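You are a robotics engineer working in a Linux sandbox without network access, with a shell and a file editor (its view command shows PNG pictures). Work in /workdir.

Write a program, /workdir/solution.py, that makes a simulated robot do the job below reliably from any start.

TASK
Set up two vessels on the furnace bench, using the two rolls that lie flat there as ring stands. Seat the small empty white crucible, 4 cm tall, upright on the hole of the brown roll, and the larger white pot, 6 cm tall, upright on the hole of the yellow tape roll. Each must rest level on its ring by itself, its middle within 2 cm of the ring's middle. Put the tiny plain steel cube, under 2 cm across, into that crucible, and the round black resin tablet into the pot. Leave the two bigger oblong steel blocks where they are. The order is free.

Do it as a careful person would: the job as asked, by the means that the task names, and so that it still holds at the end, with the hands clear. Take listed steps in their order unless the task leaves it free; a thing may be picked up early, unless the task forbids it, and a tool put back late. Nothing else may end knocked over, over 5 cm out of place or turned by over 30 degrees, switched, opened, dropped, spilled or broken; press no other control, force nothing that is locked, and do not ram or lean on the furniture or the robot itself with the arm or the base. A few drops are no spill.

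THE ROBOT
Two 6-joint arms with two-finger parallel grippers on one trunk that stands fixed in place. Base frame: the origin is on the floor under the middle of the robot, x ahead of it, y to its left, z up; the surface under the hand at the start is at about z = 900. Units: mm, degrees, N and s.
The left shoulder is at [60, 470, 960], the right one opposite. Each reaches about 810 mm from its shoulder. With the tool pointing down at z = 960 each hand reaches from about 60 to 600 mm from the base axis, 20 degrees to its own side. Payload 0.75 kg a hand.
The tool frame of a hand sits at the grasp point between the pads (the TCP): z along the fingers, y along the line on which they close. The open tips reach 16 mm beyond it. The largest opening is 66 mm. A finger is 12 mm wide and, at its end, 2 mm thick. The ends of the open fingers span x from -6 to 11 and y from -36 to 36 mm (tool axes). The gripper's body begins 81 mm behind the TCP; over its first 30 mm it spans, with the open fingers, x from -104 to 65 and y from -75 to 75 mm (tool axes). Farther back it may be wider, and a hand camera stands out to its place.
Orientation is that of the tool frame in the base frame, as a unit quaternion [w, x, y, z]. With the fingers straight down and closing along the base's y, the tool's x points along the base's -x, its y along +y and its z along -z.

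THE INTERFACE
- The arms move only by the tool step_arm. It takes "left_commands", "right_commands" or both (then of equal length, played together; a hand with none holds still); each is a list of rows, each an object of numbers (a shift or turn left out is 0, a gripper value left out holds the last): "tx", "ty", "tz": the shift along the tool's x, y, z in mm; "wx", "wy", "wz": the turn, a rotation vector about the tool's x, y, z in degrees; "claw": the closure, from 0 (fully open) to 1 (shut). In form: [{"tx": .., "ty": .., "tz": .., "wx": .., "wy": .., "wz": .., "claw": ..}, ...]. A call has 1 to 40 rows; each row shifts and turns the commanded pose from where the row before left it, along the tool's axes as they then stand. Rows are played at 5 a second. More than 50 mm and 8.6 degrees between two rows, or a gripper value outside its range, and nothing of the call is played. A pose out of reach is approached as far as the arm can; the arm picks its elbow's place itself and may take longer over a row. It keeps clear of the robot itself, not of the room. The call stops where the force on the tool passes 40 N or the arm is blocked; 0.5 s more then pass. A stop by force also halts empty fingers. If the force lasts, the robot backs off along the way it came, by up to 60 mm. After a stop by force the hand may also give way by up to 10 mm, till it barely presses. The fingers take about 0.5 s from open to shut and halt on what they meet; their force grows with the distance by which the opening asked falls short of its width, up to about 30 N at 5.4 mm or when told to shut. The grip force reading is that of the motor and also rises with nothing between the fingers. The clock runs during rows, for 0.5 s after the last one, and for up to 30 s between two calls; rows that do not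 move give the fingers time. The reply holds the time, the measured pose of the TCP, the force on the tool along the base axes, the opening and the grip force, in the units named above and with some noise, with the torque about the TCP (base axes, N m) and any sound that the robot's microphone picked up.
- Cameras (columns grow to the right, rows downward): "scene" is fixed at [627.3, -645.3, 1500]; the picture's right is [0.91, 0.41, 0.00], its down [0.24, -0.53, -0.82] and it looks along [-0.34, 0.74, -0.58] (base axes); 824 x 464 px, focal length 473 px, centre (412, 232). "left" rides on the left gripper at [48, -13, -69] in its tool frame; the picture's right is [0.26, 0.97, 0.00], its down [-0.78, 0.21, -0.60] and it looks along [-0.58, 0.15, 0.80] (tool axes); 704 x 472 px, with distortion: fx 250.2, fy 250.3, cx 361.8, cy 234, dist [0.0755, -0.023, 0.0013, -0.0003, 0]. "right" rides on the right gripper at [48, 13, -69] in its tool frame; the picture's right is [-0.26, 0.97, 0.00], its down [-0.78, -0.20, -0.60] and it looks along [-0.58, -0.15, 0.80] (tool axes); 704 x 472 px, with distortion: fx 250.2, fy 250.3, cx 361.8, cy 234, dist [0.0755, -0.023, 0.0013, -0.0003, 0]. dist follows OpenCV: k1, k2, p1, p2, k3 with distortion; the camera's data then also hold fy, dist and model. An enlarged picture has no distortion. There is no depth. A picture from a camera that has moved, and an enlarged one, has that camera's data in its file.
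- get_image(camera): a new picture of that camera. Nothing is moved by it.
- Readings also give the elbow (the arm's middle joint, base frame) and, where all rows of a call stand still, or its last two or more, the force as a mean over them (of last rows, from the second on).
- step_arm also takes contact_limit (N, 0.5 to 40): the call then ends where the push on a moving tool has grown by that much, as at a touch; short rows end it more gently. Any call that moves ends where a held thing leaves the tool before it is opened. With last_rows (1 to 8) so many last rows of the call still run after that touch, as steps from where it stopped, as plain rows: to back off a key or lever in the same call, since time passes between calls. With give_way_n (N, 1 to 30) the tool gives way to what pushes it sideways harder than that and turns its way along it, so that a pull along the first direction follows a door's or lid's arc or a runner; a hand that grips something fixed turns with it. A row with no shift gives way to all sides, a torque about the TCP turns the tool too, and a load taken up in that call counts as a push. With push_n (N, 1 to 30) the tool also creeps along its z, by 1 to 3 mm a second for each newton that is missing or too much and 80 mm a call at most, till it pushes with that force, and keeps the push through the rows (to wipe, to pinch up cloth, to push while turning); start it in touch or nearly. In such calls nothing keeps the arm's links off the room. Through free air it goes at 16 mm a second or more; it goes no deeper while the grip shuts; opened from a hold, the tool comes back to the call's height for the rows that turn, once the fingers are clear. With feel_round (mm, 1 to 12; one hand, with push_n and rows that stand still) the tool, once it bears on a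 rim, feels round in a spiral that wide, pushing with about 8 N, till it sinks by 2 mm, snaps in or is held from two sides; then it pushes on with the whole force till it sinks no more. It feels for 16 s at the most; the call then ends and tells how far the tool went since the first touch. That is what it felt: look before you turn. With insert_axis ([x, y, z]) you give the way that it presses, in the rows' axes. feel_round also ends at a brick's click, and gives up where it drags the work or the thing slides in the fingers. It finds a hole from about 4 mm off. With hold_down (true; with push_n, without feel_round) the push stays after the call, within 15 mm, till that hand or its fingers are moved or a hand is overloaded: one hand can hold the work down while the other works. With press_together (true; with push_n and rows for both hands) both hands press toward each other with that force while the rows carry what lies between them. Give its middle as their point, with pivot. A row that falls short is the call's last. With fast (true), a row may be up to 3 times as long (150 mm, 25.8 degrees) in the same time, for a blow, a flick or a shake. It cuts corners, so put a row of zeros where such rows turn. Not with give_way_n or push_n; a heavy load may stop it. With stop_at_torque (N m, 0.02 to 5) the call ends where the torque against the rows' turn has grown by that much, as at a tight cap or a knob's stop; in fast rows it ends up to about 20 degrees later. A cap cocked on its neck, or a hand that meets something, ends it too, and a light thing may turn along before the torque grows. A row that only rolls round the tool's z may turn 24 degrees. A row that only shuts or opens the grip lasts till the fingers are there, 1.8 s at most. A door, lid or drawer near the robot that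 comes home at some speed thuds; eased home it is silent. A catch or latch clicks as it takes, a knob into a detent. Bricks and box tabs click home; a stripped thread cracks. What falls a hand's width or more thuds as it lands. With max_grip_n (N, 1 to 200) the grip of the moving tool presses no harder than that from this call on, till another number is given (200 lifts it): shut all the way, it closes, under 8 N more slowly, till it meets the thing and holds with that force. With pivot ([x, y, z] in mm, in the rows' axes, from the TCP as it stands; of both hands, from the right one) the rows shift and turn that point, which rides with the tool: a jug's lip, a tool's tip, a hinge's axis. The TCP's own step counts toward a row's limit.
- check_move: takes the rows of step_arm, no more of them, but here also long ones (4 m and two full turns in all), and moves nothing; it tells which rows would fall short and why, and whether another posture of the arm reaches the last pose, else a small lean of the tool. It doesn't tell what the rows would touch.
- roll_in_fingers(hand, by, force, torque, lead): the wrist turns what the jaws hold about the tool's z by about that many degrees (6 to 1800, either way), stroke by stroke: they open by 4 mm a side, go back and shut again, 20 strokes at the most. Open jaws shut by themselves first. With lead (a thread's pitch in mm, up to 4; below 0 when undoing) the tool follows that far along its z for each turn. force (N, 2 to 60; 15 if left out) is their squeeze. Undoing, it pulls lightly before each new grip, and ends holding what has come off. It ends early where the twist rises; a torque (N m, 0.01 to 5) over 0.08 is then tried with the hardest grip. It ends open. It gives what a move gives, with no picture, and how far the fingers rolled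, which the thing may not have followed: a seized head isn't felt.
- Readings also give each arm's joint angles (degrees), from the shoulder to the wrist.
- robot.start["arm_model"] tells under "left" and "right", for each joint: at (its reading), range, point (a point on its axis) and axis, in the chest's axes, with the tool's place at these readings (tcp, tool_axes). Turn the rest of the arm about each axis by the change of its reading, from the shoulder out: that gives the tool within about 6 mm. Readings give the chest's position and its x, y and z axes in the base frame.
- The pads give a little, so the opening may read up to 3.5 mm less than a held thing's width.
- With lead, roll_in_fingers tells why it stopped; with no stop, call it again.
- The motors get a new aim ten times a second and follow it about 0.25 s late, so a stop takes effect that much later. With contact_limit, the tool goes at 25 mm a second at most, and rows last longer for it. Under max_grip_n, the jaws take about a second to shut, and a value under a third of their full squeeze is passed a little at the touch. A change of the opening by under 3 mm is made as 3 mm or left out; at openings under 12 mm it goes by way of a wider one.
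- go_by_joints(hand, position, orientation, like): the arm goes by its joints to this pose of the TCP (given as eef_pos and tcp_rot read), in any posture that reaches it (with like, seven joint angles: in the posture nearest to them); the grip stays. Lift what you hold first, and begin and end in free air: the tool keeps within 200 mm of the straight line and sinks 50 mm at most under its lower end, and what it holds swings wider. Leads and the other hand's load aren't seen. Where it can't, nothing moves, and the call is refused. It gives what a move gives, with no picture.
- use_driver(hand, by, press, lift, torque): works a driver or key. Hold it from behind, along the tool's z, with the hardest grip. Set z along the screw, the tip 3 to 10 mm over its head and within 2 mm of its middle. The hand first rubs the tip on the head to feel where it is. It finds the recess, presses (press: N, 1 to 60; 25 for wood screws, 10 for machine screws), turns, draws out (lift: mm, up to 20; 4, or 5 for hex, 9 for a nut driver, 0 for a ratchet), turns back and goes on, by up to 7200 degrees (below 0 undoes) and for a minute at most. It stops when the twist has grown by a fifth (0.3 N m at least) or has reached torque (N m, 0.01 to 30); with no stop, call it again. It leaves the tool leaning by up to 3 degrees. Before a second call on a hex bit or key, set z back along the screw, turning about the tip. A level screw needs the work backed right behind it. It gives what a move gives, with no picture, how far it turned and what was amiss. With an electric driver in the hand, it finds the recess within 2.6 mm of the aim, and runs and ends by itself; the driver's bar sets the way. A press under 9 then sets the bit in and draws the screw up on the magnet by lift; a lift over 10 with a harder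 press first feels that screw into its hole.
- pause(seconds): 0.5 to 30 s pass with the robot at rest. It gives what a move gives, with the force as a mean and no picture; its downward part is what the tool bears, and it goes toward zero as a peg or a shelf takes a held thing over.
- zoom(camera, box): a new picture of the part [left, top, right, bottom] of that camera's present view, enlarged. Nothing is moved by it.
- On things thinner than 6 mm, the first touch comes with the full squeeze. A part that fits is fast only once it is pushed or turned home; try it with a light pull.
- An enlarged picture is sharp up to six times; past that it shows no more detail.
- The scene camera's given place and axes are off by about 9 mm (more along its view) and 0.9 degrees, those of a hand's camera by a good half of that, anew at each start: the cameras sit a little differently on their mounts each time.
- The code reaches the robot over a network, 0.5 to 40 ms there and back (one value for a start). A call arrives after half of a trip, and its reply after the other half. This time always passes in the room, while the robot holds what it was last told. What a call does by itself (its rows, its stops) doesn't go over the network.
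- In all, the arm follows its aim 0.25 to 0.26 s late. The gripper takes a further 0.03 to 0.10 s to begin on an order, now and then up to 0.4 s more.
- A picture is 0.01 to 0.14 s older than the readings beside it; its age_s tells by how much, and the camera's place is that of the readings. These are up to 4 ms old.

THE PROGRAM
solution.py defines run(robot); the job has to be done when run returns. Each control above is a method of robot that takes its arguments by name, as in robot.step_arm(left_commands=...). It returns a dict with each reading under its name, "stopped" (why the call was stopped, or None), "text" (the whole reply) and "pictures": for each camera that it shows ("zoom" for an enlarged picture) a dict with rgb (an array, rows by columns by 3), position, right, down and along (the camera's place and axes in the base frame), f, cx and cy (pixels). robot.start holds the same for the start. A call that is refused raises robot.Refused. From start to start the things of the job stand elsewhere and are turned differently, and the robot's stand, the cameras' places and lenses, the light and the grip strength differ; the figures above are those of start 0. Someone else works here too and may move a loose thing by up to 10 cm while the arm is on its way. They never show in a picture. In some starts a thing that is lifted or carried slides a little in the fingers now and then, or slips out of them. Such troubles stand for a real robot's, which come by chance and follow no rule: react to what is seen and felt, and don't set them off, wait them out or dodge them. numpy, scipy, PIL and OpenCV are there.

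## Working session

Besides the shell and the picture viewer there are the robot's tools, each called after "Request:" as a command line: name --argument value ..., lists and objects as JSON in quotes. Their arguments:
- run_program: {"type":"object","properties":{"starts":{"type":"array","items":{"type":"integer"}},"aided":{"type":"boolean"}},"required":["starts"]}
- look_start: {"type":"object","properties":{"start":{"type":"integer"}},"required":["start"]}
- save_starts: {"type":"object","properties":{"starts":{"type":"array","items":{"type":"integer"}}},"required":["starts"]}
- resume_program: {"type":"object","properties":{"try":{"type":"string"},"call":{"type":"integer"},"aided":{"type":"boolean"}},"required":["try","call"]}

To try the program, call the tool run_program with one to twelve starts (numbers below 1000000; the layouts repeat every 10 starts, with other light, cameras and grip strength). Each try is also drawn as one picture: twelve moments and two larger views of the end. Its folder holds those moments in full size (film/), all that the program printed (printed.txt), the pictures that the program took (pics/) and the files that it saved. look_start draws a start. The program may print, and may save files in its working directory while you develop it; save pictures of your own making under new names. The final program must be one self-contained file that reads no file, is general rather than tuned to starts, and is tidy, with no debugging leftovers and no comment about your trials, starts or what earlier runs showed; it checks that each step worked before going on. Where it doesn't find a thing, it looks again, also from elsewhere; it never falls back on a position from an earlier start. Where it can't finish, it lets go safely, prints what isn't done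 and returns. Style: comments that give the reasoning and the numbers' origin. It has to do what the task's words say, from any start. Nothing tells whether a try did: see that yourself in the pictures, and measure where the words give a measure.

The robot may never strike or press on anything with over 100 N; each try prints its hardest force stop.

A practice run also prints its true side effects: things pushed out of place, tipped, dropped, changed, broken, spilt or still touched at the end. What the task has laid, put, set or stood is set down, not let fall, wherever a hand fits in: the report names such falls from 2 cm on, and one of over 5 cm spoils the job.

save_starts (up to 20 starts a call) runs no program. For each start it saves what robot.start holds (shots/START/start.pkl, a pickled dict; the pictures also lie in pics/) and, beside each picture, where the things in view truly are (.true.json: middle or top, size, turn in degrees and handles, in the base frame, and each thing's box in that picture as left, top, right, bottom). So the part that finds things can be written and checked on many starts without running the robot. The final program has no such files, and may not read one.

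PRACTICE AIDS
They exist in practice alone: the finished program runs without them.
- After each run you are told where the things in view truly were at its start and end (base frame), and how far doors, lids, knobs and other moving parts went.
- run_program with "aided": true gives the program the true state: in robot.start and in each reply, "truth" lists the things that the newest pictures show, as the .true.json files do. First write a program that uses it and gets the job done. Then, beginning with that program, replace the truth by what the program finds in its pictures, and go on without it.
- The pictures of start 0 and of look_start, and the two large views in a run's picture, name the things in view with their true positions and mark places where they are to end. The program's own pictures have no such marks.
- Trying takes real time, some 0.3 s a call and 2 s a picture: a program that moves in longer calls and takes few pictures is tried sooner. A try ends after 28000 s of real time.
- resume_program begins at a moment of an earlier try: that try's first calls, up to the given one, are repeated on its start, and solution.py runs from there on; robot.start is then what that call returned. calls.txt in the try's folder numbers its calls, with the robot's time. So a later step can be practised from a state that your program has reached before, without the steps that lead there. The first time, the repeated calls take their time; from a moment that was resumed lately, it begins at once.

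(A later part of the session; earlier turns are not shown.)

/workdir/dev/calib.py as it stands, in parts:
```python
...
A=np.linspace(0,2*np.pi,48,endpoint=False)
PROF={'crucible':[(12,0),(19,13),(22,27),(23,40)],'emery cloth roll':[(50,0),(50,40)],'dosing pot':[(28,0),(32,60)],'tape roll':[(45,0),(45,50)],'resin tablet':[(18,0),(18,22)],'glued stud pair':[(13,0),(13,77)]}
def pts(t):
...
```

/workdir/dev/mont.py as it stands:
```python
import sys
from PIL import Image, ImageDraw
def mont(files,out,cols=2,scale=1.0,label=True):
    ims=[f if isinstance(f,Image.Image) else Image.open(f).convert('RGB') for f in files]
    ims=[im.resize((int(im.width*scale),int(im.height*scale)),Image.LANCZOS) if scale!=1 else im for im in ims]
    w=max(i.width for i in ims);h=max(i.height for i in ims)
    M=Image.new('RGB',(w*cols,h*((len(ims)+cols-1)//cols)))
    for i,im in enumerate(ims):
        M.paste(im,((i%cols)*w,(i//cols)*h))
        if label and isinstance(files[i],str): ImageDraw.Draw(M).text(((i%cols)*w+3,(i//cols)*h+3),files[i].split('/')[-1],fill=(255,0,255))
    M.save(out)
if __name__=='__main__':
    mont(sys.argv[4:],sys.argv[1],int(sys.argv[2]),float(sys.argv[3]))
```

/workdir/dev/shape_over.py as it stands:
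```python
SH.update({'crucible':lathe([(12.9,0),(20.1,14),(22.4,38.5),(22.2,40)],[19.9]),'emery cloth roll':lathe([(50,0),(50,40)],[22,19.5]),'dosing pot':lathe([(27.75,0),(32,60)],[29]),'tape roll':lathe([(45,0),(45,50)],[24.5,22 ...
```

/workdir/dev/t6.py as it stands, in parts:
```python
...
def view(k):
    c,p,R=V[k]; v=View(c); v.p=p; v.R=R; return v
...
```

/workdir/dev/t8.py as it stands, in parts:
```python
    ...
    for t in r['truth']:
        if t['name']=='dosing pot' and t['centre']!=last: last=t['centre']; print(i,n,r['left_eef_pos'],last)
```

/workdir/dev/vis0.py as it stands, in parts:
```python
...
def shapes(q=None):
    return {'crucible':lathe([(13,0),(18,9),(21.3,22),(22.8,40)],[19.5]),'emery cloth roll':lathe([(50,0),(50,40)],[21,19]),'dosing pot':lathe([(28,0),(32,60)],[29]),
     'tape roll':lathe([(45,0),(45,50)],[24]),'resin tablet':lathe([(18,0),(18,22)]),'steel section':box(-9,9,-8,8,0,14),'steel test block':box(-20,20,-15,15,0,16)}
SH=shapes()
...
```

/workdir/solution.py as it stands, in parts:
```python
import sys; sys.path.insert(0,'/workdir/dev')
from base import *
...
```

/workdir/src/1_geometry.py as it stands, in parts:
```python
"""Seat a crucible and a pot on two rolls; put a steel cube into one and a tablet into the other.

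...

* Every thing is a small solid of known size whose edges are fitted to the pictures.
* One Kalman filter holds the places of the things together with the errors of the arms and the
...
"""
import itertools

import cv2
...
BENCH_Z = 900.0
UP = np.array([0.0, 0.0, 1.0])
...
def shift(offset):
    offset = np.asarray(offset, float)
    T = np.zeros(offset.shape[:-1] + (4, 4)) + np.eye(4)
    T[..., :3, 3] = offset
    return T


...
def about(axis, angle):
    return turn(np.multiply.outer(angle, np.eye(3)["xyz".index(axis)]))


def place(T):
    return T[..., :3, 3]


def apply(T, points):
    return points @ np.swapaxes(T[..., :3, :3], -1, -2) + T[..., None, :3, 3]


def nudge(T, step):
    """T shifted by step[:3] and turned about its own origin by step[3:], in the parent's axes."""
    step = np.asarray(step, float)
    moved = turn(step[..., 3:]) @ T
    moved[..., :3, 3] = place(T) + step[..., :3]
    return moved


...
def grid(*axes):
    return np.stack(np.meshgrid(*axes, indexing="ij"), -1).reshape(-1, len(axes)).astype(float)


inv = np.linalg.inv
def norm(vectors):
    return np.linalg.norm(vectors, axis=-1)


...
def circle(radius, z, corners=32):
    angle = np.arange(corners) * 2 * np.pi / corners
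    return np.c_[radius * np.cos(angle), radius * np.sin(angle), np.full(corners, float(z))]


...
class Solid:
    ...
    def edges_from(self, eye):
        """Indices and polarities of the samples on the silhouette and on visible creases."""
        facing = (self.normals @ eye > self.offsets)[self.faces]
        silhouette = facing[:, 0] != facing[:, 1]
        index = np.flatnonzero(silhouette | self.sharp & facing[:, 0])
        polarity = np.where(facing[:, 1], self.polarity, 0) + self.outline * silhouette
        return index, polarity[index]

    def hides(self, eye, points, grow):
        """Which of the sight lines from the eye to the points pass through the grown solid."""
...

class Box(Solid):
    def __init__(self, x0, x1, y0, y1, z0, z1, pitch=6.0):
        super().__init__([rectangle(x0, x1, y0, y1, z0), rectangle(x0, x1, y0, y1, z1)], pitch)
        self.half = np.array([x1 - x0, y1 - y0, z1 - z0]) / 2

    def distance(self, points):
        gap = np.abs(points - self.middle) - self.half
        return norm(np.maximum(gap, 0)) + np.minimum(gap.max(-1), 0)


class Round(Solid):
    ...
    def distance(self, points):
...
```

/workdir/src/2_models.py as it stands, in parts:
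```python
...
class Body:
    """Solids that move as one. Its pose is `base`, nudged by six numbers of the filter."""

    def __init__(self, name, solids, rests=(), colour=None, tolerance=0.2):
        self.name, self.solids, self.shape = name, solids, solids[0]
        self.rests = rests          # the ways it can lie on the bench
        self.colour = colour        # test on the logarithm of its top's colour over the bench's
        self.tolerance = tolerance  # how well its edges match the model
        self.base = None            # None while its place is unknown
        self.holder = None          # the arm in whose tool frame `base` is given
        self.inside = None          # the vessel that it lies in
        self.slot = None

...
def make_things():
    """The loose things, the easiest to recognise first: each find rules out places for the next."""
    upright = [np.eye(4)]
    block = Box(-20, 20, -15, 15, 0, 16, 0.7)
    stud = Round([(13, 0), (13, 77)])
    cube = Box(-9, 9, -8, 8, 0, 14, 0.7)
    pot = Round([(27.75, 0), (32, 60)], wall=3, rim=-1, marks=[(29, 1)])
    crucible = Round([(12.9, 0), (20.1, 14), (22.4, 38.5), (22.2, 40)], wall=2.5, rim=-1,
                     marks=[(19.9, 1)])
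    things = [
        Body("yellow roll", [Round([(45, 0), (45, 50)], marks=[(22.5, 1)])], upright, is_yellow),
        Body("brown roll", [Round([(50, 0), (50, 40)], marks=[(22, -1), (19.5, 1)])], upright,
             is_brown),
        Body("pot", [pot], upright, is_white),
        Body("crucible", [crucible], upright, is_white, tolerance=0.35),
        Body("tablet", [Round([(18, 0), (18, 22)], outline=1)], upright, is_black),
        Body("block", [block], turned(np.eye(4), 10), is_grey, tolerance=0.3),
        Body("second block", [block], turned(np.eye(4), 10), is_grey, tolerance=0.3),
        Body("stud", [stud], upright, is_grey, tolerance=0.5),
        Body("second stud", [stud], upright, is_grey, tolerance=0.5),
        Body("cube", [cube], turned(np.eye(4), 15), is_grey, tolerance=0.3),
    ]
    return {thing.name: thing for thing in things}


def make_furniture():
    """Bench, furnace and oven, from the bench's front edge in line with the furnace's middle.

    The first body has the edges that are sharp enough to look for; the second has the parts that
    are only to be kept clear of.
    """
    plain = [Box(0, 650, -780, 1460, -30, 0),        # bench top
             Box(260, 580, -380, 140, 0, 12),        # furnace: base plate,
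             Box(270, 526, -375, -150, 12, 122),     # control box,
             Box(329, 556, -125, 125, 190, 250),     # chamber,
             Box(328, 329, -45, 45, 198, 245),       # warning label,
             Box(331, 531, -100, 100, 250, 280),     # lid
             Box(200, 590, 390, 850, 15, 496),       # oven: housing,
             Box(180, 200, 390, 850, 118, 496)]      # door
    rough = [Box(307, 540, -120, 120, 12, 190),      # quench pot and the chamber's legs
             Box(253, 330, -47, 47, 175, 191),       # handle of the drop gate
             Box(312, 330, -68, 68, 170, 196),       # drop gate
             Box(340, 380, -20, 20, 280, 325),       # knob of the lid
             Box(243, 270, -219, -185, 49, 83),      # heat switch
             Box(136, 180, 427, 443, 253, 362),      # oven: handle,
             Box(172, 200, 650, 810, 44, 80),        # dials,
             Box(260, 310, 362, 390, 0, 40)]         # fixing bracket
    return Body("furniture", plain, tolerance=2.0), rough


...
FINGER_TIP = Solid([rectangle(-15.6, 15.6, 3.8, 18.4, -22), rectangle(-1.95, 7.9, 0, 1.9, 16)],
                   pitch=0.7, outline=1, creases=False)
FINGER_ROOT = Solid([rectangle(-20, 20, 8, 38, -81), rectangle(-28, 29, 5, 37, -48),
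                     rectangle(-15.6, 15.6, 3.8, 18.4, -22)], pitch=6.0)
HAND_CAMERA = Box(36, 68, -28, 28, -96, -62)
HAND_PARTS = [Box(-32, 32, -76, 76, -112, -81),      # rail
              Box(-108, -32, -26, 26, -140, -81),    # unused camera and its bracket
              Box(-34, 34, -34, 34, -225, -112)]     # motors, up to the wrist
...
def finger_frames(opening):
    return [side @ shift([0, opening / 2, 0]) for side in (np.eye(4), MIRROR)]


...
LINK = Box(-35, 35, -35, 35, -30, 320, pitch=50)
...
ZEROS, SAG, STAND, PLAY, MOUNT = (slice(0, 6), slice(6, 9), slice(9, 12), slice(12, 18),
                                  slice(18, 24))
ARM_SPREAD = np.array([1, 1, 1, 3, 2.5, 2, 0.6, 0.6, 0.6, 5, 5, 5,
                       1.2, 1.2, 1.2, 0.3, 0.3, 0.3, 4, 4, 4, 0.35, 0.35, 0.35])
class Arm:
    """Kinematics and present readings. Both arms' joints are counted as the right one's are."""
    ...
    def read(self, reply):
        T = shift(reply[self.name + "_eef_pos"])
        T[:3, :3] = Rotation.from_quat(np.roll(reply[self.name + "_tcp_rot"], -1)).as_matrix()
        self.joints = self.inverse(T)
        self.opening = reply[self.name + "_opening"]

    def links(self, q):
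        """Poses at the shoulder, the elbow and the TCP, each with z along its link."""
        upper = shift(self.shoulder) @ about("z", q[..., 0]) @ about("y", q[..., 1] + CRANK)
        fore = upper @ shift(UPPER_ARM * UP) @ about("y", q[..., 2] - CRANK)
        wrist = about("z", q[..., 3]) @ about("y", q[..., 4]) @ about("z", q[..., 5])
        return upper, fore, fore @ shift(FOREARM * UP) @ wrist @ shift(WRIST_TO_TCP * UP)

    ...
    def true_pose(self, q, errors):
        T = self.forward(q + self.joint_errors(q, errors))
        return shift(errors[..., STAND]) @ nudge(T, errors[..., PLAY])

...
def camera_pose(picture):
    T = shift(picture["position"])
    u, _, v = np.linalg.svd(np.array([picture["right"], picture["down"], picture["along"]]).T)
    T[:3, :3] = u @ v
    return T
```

View /workdir/start0/pics/000_scene.png

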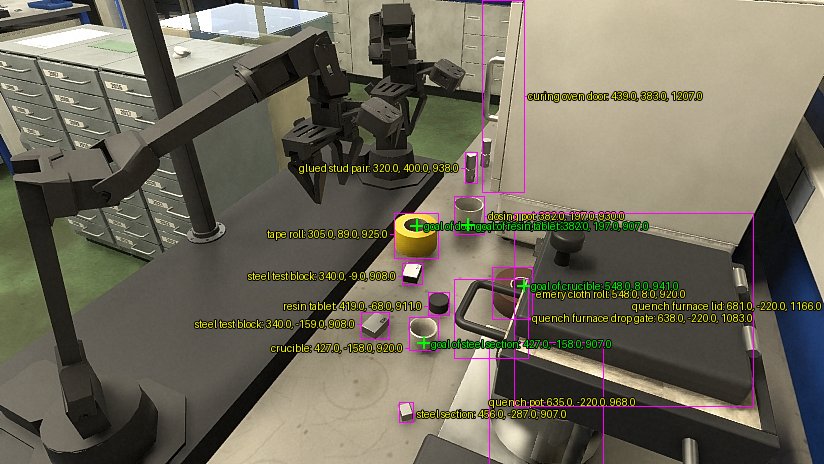

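View /workdir/start0/pics/000_right.png

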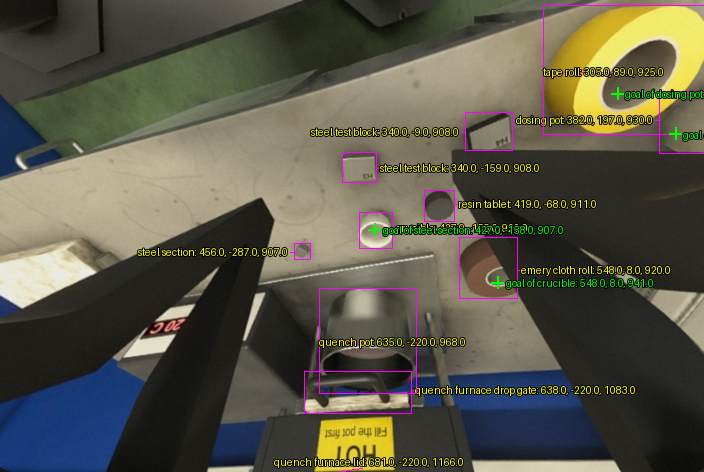

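```bash
cd /workdir; cat > src/3_sight.py <<'E'


# ---------------------------------------------------------------------------------------------
# Edges in a picture.
# ---------------------------------------------------------------------------------------------

class View:
    """One picture, ready for measuring. Points are given in the camera's frame."""

    def __init__(self, camera, picture):
        self.camera, self.given = camera, camera_pose(picture)
        self.focal = np.float32([picture["f"], picture.get("fy", picture["f"])])
        self.centre = np.float32([picture["cx"], picture["cy"]]) - 0.5
        self.distortion = np.float32(picture.get("dist", np.zeros(5)))
        self.size = np.array(picture["rgb"].shape[1::-1])
        # In the logarithm an edge is as strong in dim light as in bright; the offset keeps the
        # grain of black things small.
        self.image = cv2.GaussianBlur(np.log(picture["rgb"].astype(np.float32) + 25), (0, 0), 0.8)
        gx, gy = (cv2.Sobel(self.image, cv2.CV_32F, 1 - k, k) / 8 for k in (0, 1))
        xx, xy, yy = (cv2.GaussianBlur((a * b).mean(2), (0, 0), 1.0)
                      for a, b in ((gx, gx), (gx, gy), (gy, gy)))
        self.faint = max(0.006, 2.5 * np.sqrt(np.percentile(xx + yy, 30)))
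        # Twice the angle of the edge at each pixel, as a vector that fades with faint edges.
        self.directions = np.dstack([xx - yy, 2 * xy]) / (xx + yy + self.faint ** 2)[..., None]

    def pixels(self, points):
        depth = np.maximum(points[..., 2], 1.0)
        x, y = (np.clip(points[..., k] / depth, -4, 4) for k in (0, 1))
        if self.distortion.any():
            k1, k2, p1, p2 = self.distortion[:4]
            r2 = np.minimum(x * x + y * y, 3.2)  # the polynomial only holds inside the picture
            gain = 1 + r2 * (k1 + k2 * r2) + 2 * (p1 * y + p2 * x)
            x, y = x * gain + p2 * r2, y * gain + p1 * r2
        return np.stack([x, y], -1) * self.focal + self.centre

    def shows(self, points):
        pixels = self.pixels(points)
        return (points[..., 2] > 10) & ((pixels > 4) & (pixels < self.size - 5)).all(-1)

    def scale(self, points):
        """Pixels per mm."""
        return self.focal[0] / norm(points)

    @staticmethod
    def sample(image, pixels):
        flat = np.float32(pixels).reshape(-1, pixels.shape[-2], 2)
        return cv2.remap(image, flat, None, cv2.INTER_LINEAR).reshape(pixels.shape[:-1] + (-1,))

    def agreement(self, pixels, normals):
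        """1 where a clear edge has the given normal, 0 on plain ground, -1 across an edge."""
        x, y = normals.T
        found = self.sample(self.directions, pixels)
        return found[..., 0] * (x * x - y * y) + found[..., 1] * (2 * x * y)

    def nearest_edges(self, pixels, normals, polarity, reach):
        """How far along each normal the best edge lies, and how strong it is."""
        k = np.arange(-reach, reach + 1)
        line = pixels[:, None] + np.arange(-reach - 2, reach + 3)[:, None] * normals[:, None]
        along = (normals[:, ::-1] * [1, -1])[:, None]
        profile = sum(self.sample(self.image, line + j * along) for j in (-1, 0, 1)) / 3
        slope = (profile[:, 2:] - profile[:, :-2]) / 2
        strength = np.sqrt((slope ** 2).mean(2)) * (slope.mean(2) * polarity[:, None] >= 0)
        before, here, after = strength[:, :-2], strength[:, 1:-1], strength[:, 2:]
        peaks = here * ((here >= before) & (here > after))
        best = np.argmax(np.sqrt(peaks) * np.exp(-(k / (0.8 * reach)) ** 2), 1)
        a, b, c, peak = (v[np.arange(len(best)), best] for v in (before, here, after, peaks))
        return k[best] + np.clip((a - c) / np.minimum(2 * (a - 2 * b + c), -1e-9), -0.5, 0.5), peak


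class Outline:
    """Samples, some pixels apart, of the edges that a body at `relative` shows to a view."""

    def __init__(self, view, body, relative, hidden=None, gap=3.0):
        self.body, self.support = body, 0.0
        eye, parts = place(inv(relative)), []
        for solid in body.solids:
            index, polarity = solid.edges_from(eye)
            parts.append((solid.points[index], solid.steps[index], solid.outward[index], polarity))
        self.points, self.steps, outward, polarity = map(np.concatenate, zip(*parts))
        seen = apply(relative, self.points)
        pixels, normals = self.project(view, relative)
        outside = view.pixels(apply(relative, self.points + 0.01 * outward)) - pixels
        polarity = polarity * np.sign((outside * normals).sum(1))
        length = norm(view.pixels(apply(relative, self.points + self.steps)) - pixels)
        spaced = np.diff(np.cumsum(np.minimum(length, 50)) // gap, prepend=0) > 0
        keep = spaced & view.shows(seen)
        if hidden and keep.any():
            keep[keep] = ~hidden(seen[keep], body)
        self.share = keep.sum() / max(spaced.sum(), 1)
        self.points, self.steps, self.polarity = self.points[keep], self.steps[keep], polarity[keep]
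        self.scale = np.median(view.scale(seen[keep])) if keep.any() else 0.0

    def __len__(self):
        return len(self.points)

    def project(self, view, relative):
        pixels = view.pixels(apply(relative, self.points))
        along = view.pixels(apply(relative, self.points + 0.1 * self.steps)) - pixels
        return pixels, along[:, ::-1] * [1, -1] / (norm(along)[:, None] + 1e-9)

    def measure(self, view, relatives, reach):
        """Misfits, their change from the first pose to each of the others, and their weights.

        Also notes the support: the share of the samples that lie on an edge of the picture.
        """
        pixels, normals = self.project(view, relatives[0])
        noise = np.hypot(0.4, self.body.tolerance * self.scale)
        reach = int(max(reach, 2.5 * noise))
        misfit, strength = view.nearest_edges(pixels, normals, self.polarity, reach)
        clear = view.agreement(pixels + misfit[:, None] * normals, normals) > 0.35
        clear &= strength > 0.7 * view.faint
        self.support = (clear & (np.abs(misfit) < 0.4 + 1.5 * noise)).mean()
        change = ((view.pixels(apply(relatives[1:], self.points)) - pixels) * normals).sum(-1)
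        spread = max(noise, reach / 4)
        weight = clear * strength / (strength + view.faint) / (spread ** 2 + misfit ** 2)
        # Neighbouring samples share their errors, so a body counts for 25 at the most.
        return misfit, change, weight * min(1, 25 / len(self))


# ---------------------------------------------------------------------------------------------
# What the robot believes, and how a picture changes that.
# ---------------------------------------------------------------------------------------------

# Spreads of a pose: along x, y, z and about them.
ON_BENCH = np.array([5, 5, 0.3, 0.1, 0.1, 8])
IN_HAND = np.array([2, 1, 2, 2, 4, 4])
SCENE_CAMERA = np.array([10, 10, 10, 0.7, 0.7, 0.7])

# Shares of an outline that lie on edges. A thing in its place has about 0.8, a chance fit 0.3.
RECOGNISED, CONFIRMED = 0.62, 0.45


class World:
    """The filter: six numbers for the scene camera and for each body, and each arm's errors."""

    def __init__(self, start):
        self.arms = {name: Arm(name, start) for name in ("left", "right")}
        self.things = make_things()
        self.furniture, self.fittings = make_furniture()
        spreads = list(SCENE_CAMERA)
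        for owner in (*self.arms.values(), self.furniture, *self.things.values()):
            spread = ARM_SPREAD if isinstance(owner, Arm) else np.zeros(6)
            owner.slot = slice(len(spreads), len(spreads) + len(spread))
            spreads += list(spread)
        self.state = np.zeros(len(spreads))
        self.covariance = np.diag(np.square(spreads))

    # Poses; given a stack of states, these give a stack of poses.

    def tool(self, arm, state=None):
        state = self.state if state is None else state
        return arm.true_pose(arm.joints, state[..., arm.slot])

    def pose(self, body, state=None):
        state = self.state if state is None else state
        T = nudge(body.base, state[..., body.slot]) if body.slot else body.base
        return self.tool(body.holder, state) @ T if body.holder else T

    def camera(self, view, state=None):
        state = self.state if state is None else state
        if view.camera not in self.arms:
            return nudge(view.given, state[..., :6])
        arm = self.arms[view.camera]
        return self.tool(arm, state) @ nudge(arm.mount, state[..., arm.slot][..., MOUNT])

    def placed(self):
        return [thing for thing in self.things.values() if thing.base is not None]

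    # Changes that do not come from a picture.

    def put(self, body, T, spread, holder=None):
        """Start a body's estimate afresh, at T in the base frame or in its holder's tool frame."""
        body.base, body.holder, body.doubted = T, holder, False
        self.state[body.slot] = 0
        self.covariance[body.slot] = self.covariance[:, body.slot] = 0
        self.loosen(body.slot, spread)

    def loosen(self, slot, spread):
        self.covariance[slot, slot] += np.diag(np.square(spread))

    def arm_moved(self, arm, distance):
        """The play holds for some 150 mm, and what is in the fingers may have crept."""
        keep = np.exp(-distance / 150)
        play = slice(arm.slot.start + PLAY.start, arm.slot.start + PLAY.stop)
        self.state[play] *= keep
        self.covariance[play] *= keep
        self.covariance[:, play] *= keep
        self.loosen(play, ARM_SPREAD[PLAY] * np.sqrt(1.02 - keep ** 2))
        if arm.load:
            self.loosen(arm.load.slot, IN_HAND / 4)

    # Occlusion.

    def arm_solids(self, arm):
        """(solid, pose) for the fingers, and for the rest of the arm."""
        T = self.tool(arm)
        fingers = [(part, T @ frame) for frame in finger_frames(arm.opening)
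                   for part in (FINGER_TIP, FINGER_ROOT)]
        rest = [(part, T) for part in (HAND_CAMERA, *HAND_PARTS)]
        return fingers, rest + [(LINK, link) for link in arm.links(arm.joints)[:2]]

    def screen(self, view):
        """A test for points in the camera's frame: are they hidden, other than by a given body?"""
        blockers = [(thing.shape, self.pose(thing), thing, 1.0) for thing in self.placed()
                    if not thing.doubted]
        if self.furniture.base is not None:
            T = self.pose(self.furniture)
            # Shrunk a little, the boxes hide neither their own edges nor what stands on them.
            blockers += [(box, T, None, -2.0) for box in self.furniture.solids + self.fittings]
        for arm in self.arms.values():
            fingers, rest = self.arm_solids(arm)
            if arm.name == view.camera:
                blockers += [(*part, arm, 1.0) for part in fingers]
            else:
                blockers += [(*part, None, 4.0) for part in fingers + rest]
        camera = self.camera(view)
        blockers = [(solid, inv(T) @ camera, owner, grow) for solid, T, owner, grow in blockers]

        def hidden(points, body):
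            result = np.zeros(len(points), bool)
            rays = points / norm(points)[:, None]
            for solid, T, owner, grow in blockers:
                if owner is body or owner is body.holder and body.slot is None:
                    continue
                middle = (solid.middle - place(T)) @ T[:3, :3]
                near = middle @ middle - (rays @ middle) ** 2 < (solid.radius + 5) ** 2
                if near.any():
                    result[near] |= solid.hides(place(T), apply(T, points[near]), grow)
            return result
        return hidden

    # Fitting.

    def outlines(self, view, bodies, state):
        hidden, camera = self.screen(view), inv(self.camera(view, state))
        found = [Outline(view, body, camera @ self.pose(body, state), hidden) for body in bodies]
        return [outline for outline in found if len(outline) >= 8]

    def relatives(self, view, outlines, states):
        cameras = inv(self.camera(view, states))
        return [cameras @ self.pose(outline.body, states) for outline in outlines]

    def fit(self, view, outlines, state, covariance, reaches=(6, 4, 3, 2, 2)):
        """Iterated Kalman update from `state` on; edges are sought ever nearer to the outlines."""
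        free = np.flatnonzero(np.diag(covariance) > 0)
        prior, step = covariance[np.ix_(free, free)], 0.01
        probes = np.vstack([np.zeros(len(state)), step * np.eye(len(state))[free]])
        state, covariance = state.copy(), covariance.copy()
        for reach in reaches:
            information, pull = np.zeros_like(prior), np.zeros(len(free))
            for outline, T in zip(outlines, self.relatives(view, outlines, state + probes)):
                used = np.flatnonzero(np.abs(T[1:] - T[0]).max((1, 2)) > 1e-7)
                misfit, change, weight = outline.measure(view, T[np.r_[0, used + 1]], reach)
                information[np.ix_(used, used)] += (change * weight) @ change.T / step ** 2
                pull[used] += change @ (weight * misfit) / step
            posterior = np.linalg.solve(np.eye(len(free)) + prior @ information, prior)
            pull += information @ (state - self.state)[free]
            state[free] = self.state[free] + posterior @ pull
        covariance[np.ix_(free, free)] = (posterior + posterior.T) / 2
        return state, covariance

    def align(self, view, outlines):
        """A start for the fit: try a grid along the three ways the outlines are least sure in."""
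        values, vectors = np.linalg.eigh(self.covariance)
        ways = (vectors * np.sqrt(np.maximum(values, 0))).T
        outlines = [copy.copy(outline) for outline in outlines]
        every = 1 + sum(map(len, outlines)) // 250
        for outline in outlines:
            outline.points, outline.steps = outline.points[::every], outline.steps[::every]

        def pixels(states):
            return np.concatenate([view.pixels(apply(T, outline.points)) for outline, T in
                                   zip(outlines, self.relatives(view, outlines, states))], -2)

        normals = np.concatenate([outline.project(view, T)[1] for outline, T in
                                  zip(outlines, self.relatives(view, outlines, self.state))])
        flow = ((pixels(self.state + ways / 100) - pixels(self.state)) * normals).sum(-1) * 100
        mix, spreads = np.linalg.svd(flow / np.sqrt(len(normals)), full_matrices=False)[:2]
        # Out to three standard deviations, in steps of about one and a half pixels.
        counts = np.minimum(np.round(2 * spreads[:3]), [16, 14, 7]).astype(int)
        trials = grid(*(np.arange(-n, n + 1) * 3 / max(n, 1) for n in counts))
        states = self.state + trials @ mix[:, :3].T @ ways
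        scores = view.agreement(pixels(states), normals).mean(-1) - 0.004 * norm(trials) ** 2
        return states[scores.argmax()], spreads[0]

    def update(self, view, bodies):
        """Fit the bodies together and keep the result; those that the picture denies are left out.

        Returns the outlines of the bodies that are in view.
        """
        outlines = self.outlines(view, bodies, self.state)
        trusted = outlines
        while trusted:
            state, spread = self.align(view, trusted)
            if spread > 3:
                state = self.fit(view, trusted, state, self.covariance, (10, 8, 6))[0]
                bodies = [outline.body for outline in trusted] if trusted is not outlines else bodies
                fresh = self.outlines(view, bodies, state) or trusted
                outlines = [outline for outline in outlines if outline not in trusted] + fresh
                trusted = fresh
            state, covariance = self.fit(view, trusted, state, self.covariance)
            if all(outline.support > CONFIRMED for outline in trusted):
                self.state, self.covariance = state, covariance
                break
            worst = min(outline.support for outline in trusted)
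            trusted = [outline for outline in trusted
                       if outline.support > min(CONFIRMED, worst + 0.1)]
        return outlines

    def fingers(self, view):
        arm = self.arms.get(view.camera)
        return [Body("finger", [FINGER_TIP], base=frame, holder=arm)
                for frame in finger_frames(arm.opening)] if arm else []

    def absorb(self, view):
        """Learn from a picture. Returns the support of the things that it should show well."""
        self.update(view, self.fingers(view))
        bodies = [body for body in (self.furniture, *self.things.values())
                  if body.base is not None and not body.inside]
        verdicts = {outline.body: outline.support for outline in self.update(view, bodies)
                    if outline.body.rests and outline.share > 0.3 and len(outline) >= 20}
        for thing, support in verdicts.items():
            thing.doubted = support < CONFIRMED
        return verdicts

    # Searching.

    def open_spots(self, clearance, step, without=None):
        """Places on the bench within the arms' reach that are so far from all that stands there."""
        room = self.pose(self.furniture)
        spots = apply(room, grid(np.arange(0, 450, step), np.arange(-700, 950, step), [0]))
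        spots = spots[np.abs(spots[:, 1]) < 620]
        spots[:, 2] = BENCH_Z
        others = [(box, room) for box in self.furniture.solids[1:] + self.fittings]
        others += [(thing.shape, self.pose(thing)) for thing in self.placed()
                   if thing is not without and not thing.holder and not thing.doubted]
        for solid, T in others:
            near = np.flatnonzero(norm(spots - apply(T, solid.middle[None])) < solid.radius + 100)
            gap = solid.distance(apply(inv(T), spots[near] + 10 * UP))
            spots = np.delete(spots, near[gap < clearance], 0)
        return spots

    def candidates(self, view, body, spots, hidden=None):
        """The poses on the given spots at which the body's edges agree best with the picture."""
        camera = inv(self.camera(view))
        scores = np.zeros((len(spots), len(body.rests)))
        # Within 80 mm the same edges face the camera.
        cells = (spots[:, :2] // 80) @ [1000, 1]
        for cell in np.unique(cells):
            chosen = cells == cell
            middle = spots[chosen].mean(0)
            offsets = np.float32((spots[chosen] - middle) @ camera[:3, :3].T)[:, None]
            for k, rest in enumerate(body.rests):
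                T = camera @ shift(middle) @ rest
                gap = max(3, body.shape.radius * view.scale(place(T)) / (25 if hidden else 4))
                outline = Outline(view, body, T, hidden, gap)
                if len(outline):
                    pixels = view.pixels(np.float32(apply(T, outline.points)) + offsets)
                    scores[chosen, k] = view.agreement(pixels, outline.project(view, T)[1]).mean(1)
        best, poses = scores.max(1), []
        while len(poses) < 5 and best.max(initial=0) > 0.15:
            k = best.argmax()
            poses.append(shift(spots[k]) @ body.rests[scores[k].argmax()])
            best[norm(spots - spots[k]) < 12] = 0
        return poses

    def try_pose(self, view, body, T, spread):
        """Fit a body alone, starting at T, without keeping anything: its outline and its pose."""
        trial = copy.copy(self)
        trial.state, trial.covariance = self.state.copy(), np.zeros_like(self.covariance)
        before = vars(body).copy()
        trial.put(body, T, spread)
        if body is self.furniture:
            trial.loosen(slice(0, 6), SCENE_CAMERA)
        outlines = trial.outlines(view, [body], trial.state)
        if outlines:
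            reaches = (12, 9, 6, 4, 3, 2) if body is self.furniture else (4, 3, 2, 2)
            T = trial.pose(body, trial.fit(view, outlines, trial.state, trial.covariance,
                                           reaches)[0])
        vars(body).update(before)
        return (outlines[0] if outlines else None), T

    def colour(self, view, thing, T):
        """The logarithm of the colour of a thing's top over that of the bench around it."""
        top = thing.shape.rings[-1]
        camera = inv(self.camera(view))
        face = apply(camera @ T, top * [0.85, 0.85, 1] if not thing.shape.wall else top * [.95, .95, 1])
        bench = apply(camera @ shift(place(T)), circle(thing.shape.radius + 25, 0))
        bench = bench[view.shows(bench)]
        face, bench = (view.sample(view.image, view.pixels(points)) for points in (face, bench))
        return np.median(face, 0) - np.median(bench, 0)

    def find(self, view, thing, near=None):
        """Search the bench, or the 130 mm around a place, for a thing. True if it was found."""
        spots = self.open_spots(0.5 * thing.shape.radius, 2.5, without=thing)
        if near is not None:
            spots = spots[norm((spots - near)[:, :2]) < 130]
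        tops = apply(inv(self.camera(view)), spots + thing.height * UP)
        # Under 8 pixels in radius, any speck would fit.
        usable = view.shows(tops) & (view.scale(tops) * thing.shape.radius > 8)
        usable[usable] = ~self.screen(view)(tops[usable], thing)
        fits = [self.try_pose(view, thing, T, ON_BENCH)
                for T in self.candidates(view, thing, spots[usable])]
        fits = [(outline.support, T) for outline, T in fits
                if outline and outline.support > RECOGNISED and outline.share > 0.45
                and thing.colour(self.colour(view, thing, T))]
        if fits:
            # The wide spread ties the new place to the errors of the camera that saw it.
            self.put(thing, max(fits, key=lambda fit: fit[0])[1], ON_BENCH * [6, 6, 1, 1, 1, 1])
            self.state, self.covariance = self.fit(
                view, self.outlines(view, [thing], self.state), self.state, self.covariance, (3, 2))
        return bool(fits)

    def find_furniture(self, view):
        """The robot stands somewhere in front of the bench, about square to it."""
        spots = grid(np.arange(150, 480, 5), np.arange(-520, 200, 5), [BENCH_Z])
        spread = np.array([30, 30, 0.3, 0.05, 0.05, 2])
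        fits = [self.try_pose(view, self.furniture, T, spread)
                for T in self.candidates(view, self.furniture, spots, self.screen(view))]
        support, T = max(((outline.support, T) for outline, T in fits if outline),
                         key=lambda fit: fit[0], default=(0, None))
        if support > CONFIRMED:
            self.put(self.furniture, T, spread)
            self.update(view, [self.furniture])
        return support > CONFIRMED
E
python - <<'E'
import re
p='/workdir/src/2_models.py'; s=open(p).read()
s=s.replace('''    def __init__(self, name, solids, rests=(), colour=None, tolerance=0.2):''','''    def __init__(self, name, solids, rests=(), colour=None, tolerance=0.2, base=None, holder=None):''')
s=s.replace('''        self.base = None            # None while its place is unknown
        self.holder = None          # the arm in whose tool frame `base` is given
''','''        self.base = base            # None while its place is unknown
        self.holder = holder        # the arm in whose tool frame `base` is given
        self.doubted = False        # the last picture that should have shown it did not
''')
s=s.replace('''    return Body("furniture", plain, tolerance=2.0), rough''','''    return Body("furniture", plain, list(about("z", np.arange(-6.0, 7, 2))), tolerance=2.0), rough''')
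open(p,'w').write(s)
p='/workdir/src/1_geometry.py'; s=open(p).read()
s=s.replace("import itertools\n","import copy\nimport itertools\n")
s=s.replace('''class Box(Solid):
''','''class Box(Solid):
    wall = None

''')
open(p,'w').write(s)
E
cat > dev/build.sh <<'E'
#!/bin/bash
# usage: build.sh [lib|dev|final]
cd /workdir
cat src/[1-9]_*.py > dev/prog.py
case "$1" in
 dev) cat dev/prog.py dev/hook.py > solution.py;;
 final) cp dev/prog.py solution.py;;
esac
E
chmod +x dev/build.sh; dev/build.sh lib
cat > dev/util.py <<'E'
import sys; sys.path.insert(0,'/workdir/dev')
import numpy as np, pickle, json, cv2, time
from PIL import Image
from mont import mont
np.set_printoptions(precision=2,suppress=True,linewidth=200)
NAMES={'crucible':['crucible'],'emery cloth roll':['brown roll'],'dosing pot':['pot'],'tape roll':['yellow roll'],'steel section':['cube'],'resin tablet':['tablet'],'steel test block':['block','second block'],'glued stud pair':['stud','second stud']}
ROOM={0:(0,0),1:(0,0),5:(0,0),2:(100,-50),6:(100,-50),8:(100,-50),3:(50,-50),4:(50,-50),9:(50,-50),7:(50,150)}
def truths(s):
    out={}
    for c in('scene','left','right'):
        d=json.load(open(f'/workdir/shots/{s}/pics/000_{c}.true.json'))
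        if isinstance(d,dict): d=d.get('things',d)
        for t in d: out[(t['name'],tuple(np.round(t.get('centre',[0,0,0]))))]=t
    return list(out.values())
def true_of(name,p,tr):
    c=[t for t in tr if name in NAMES.get(t['name'],[])]
    return min(c,key=lambda t:np.hypot(*(np.array(t['centre'][:2])-p[:2]))) if c else None
def overlay(P,w,view,rgb,z=2,hull=False):
    im=cv2.resize(rgb,None,fx=z,fy=z,interpolation=cv2.INTER_CUBIC).copy()
    bodies=[b for b in (w.furniture,*w.things.values()) if b.base is not None and not b.inside]+w.fingers(view)
    os_=w.outlines(view,bodies,w.state)
    dot=lambda a,c:cv2.circle(im,(int(round(((a[0]+.5)*z-.5)*16)),int(round(((a[1]+.5)*z-.5)*16))),int(8+3*z),c,-1,cv2.LINE_AA,4)
    for o,T in zip(os_,w.relatives(view,os_,w.state)):
        for a in o.project(view,T)[0]: dot(a,(255,0,255) if o.body.doubted else (255,0,0))
    if hull:
        C=np.linalg.inv(w.camera(view)); L=[]
        for arm in w.arms.values():
            f,r=w.arm_solids(arm); L+=f+(r if arm.name!=view.camera else [])
        if w.furniture.base is not None: L+=[(b,w.pose(w.furniture)) for b in w.fittings]
        for s,T in L:
            i,_=s.edges_from(np.linalg.inv(C@T)[:3,3]); X=P.apply(C@T,np.concatenate([s.points[i]+k*s.steps[i] for k in(-.4,-.2,0,.2,.4)]))
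            for a in view.pixels(X[view.shows(X)]): dot(a,(0,255,255))
    return Image.fromarray(im)
E
cat > dev/s1.py <<'E'
from util import *
import prog as P
for s in map(int,sys.argv[1:]):
    st=pickle.load(open(f'/workdir/shots/{s}/start.pkl','rb')); tr=truths(s); t0=time.time()
    w=P.World(st); V={c:P.View(c,st['pictures'][c]) for c in('scene','left','right')}
    ok=w.find_furniture(V['scene']); t1=time.time()
    print(s,'room',ok,(P.place(w.pose(w.furniture))[:2]-[250,-220]-ROOM[s%10]) if ok else '', 'faint',[round(float(v.faint),3) for v in V.values()],'%.1fs'%(t1-t0))
    if not ok: continue
    for c,v in V.items():
        ver=w.absorb(v); got=[]
        for t in w.things.values():
            if (t.base is None or t.doubted) and w.find(v,t): got.append(t.name)
        print('  ',c,{b.name[:8]:round(float(x),2) for b,x in ver.items()},got)
    out=[]
    for t in w.things.values():
        if t.base is None: out.append(t.name+':-'); continue
        p=P.place(w.pose(t)); q=true_of(t.name,p,tr); out.append(f"{t.name}:{np.round(p[:2]-q['centre'][:2]) if q else '?'}")
    print('  ',' '.join(out),'%.1fs'%(time.time()-t1))
    mont([overlay(P,w,v,st['pictures'][c]['rgb'],1,True) for c,v in V.items()],f'/workdir/v/s{s}.png',2,1)
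E
cd dev; head -c 600 ../shots/0/pics/000_scene.true.json; python s1.py 0 1
```

```text
{"time_s": 0.0, "things": [{"name": "crucible", "centre": [427.0, -158.0, 920.0], "size": [46.0, 46.0, 40.0], "yaw": 56.0, "tilt": 0, "foot_top_z": [900.0, 940.0], "box": [409, 317, 438, 350]}, {"name": "emery cloth roll", "centre": [548.0, 8.0, 920.0], "size": [100.0, 95.0, 40.0], "yaw": 18.0, "tilt": 0, "foot_top_z": [900.0, 940.0], "box": [492, 267, 532, 319]}, {"name": "dosing pot", "centre": [382.0, 197.0, 930.0], "size": [64.0, 64.0, 60.0], "yaw": 55.0, "tilt": 0, "foot_top_z": [900.0, 960.0], "box": [454, 196, 484, 234]}, {"name": "tape roll", "centre": [305.0, 89.0, 925.0], "size": [900 room True [1.87 1.92] faint [0.015, 0.013, 0.018] 1.6s
   scene {'furnitur': 0.81} ['yellow roll', 'tablet', 'block', 'second block', 'stud', 'second stud', 'cube']
   left {'yellow r': 0.73, 'block': 0.77, 'second b': 0.63, 'stud': 0.81, 'second s': 0.9} ['pot']
   right {'yellow r': 0.49, 'tablet': 0.94, 'block': 0.85, 'second b': 0.83} ['crucible']
   yellow roll:[1. 3.] brown roll:- pot:[0. 5.] crucible:[5. 3.] tablet:[2. 4.] block:[2. 3.] second block:[2. 3.] stud:[-1.  6.] second stud:[  8. 108.] cube:[4. 2.] 5.3s
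1 room True [ 9.65 12.49] faint [0.023, 0.019, 0.015] 1.8s
   scene {'furnitur': 0.87} ['yellow roll', 'brown roll', 'pot', 'crucible', 'tablet', 'block', 'second block', 'stud', 'second stud']
   left {'pot': 0.93, 'stud': 0.6, 'second s': 0.67} []
   right {'yellow r': 0.99, 'brown ro': 0.92, 'crucible': 0.57, 'tablet': 0.75, 'block': 0.84, 'second b': 0.71} []
   yellow roll:[2. 3.] brown roll:[-1.  1.] pot:[3. 2.] crucible:[-4.  2.] tablet:[0. 3.] block:[-1.  2.] second block:[-0.  3.] stud:[7. 3.] second stud:[8. 2.] cube:- 5.5s
```

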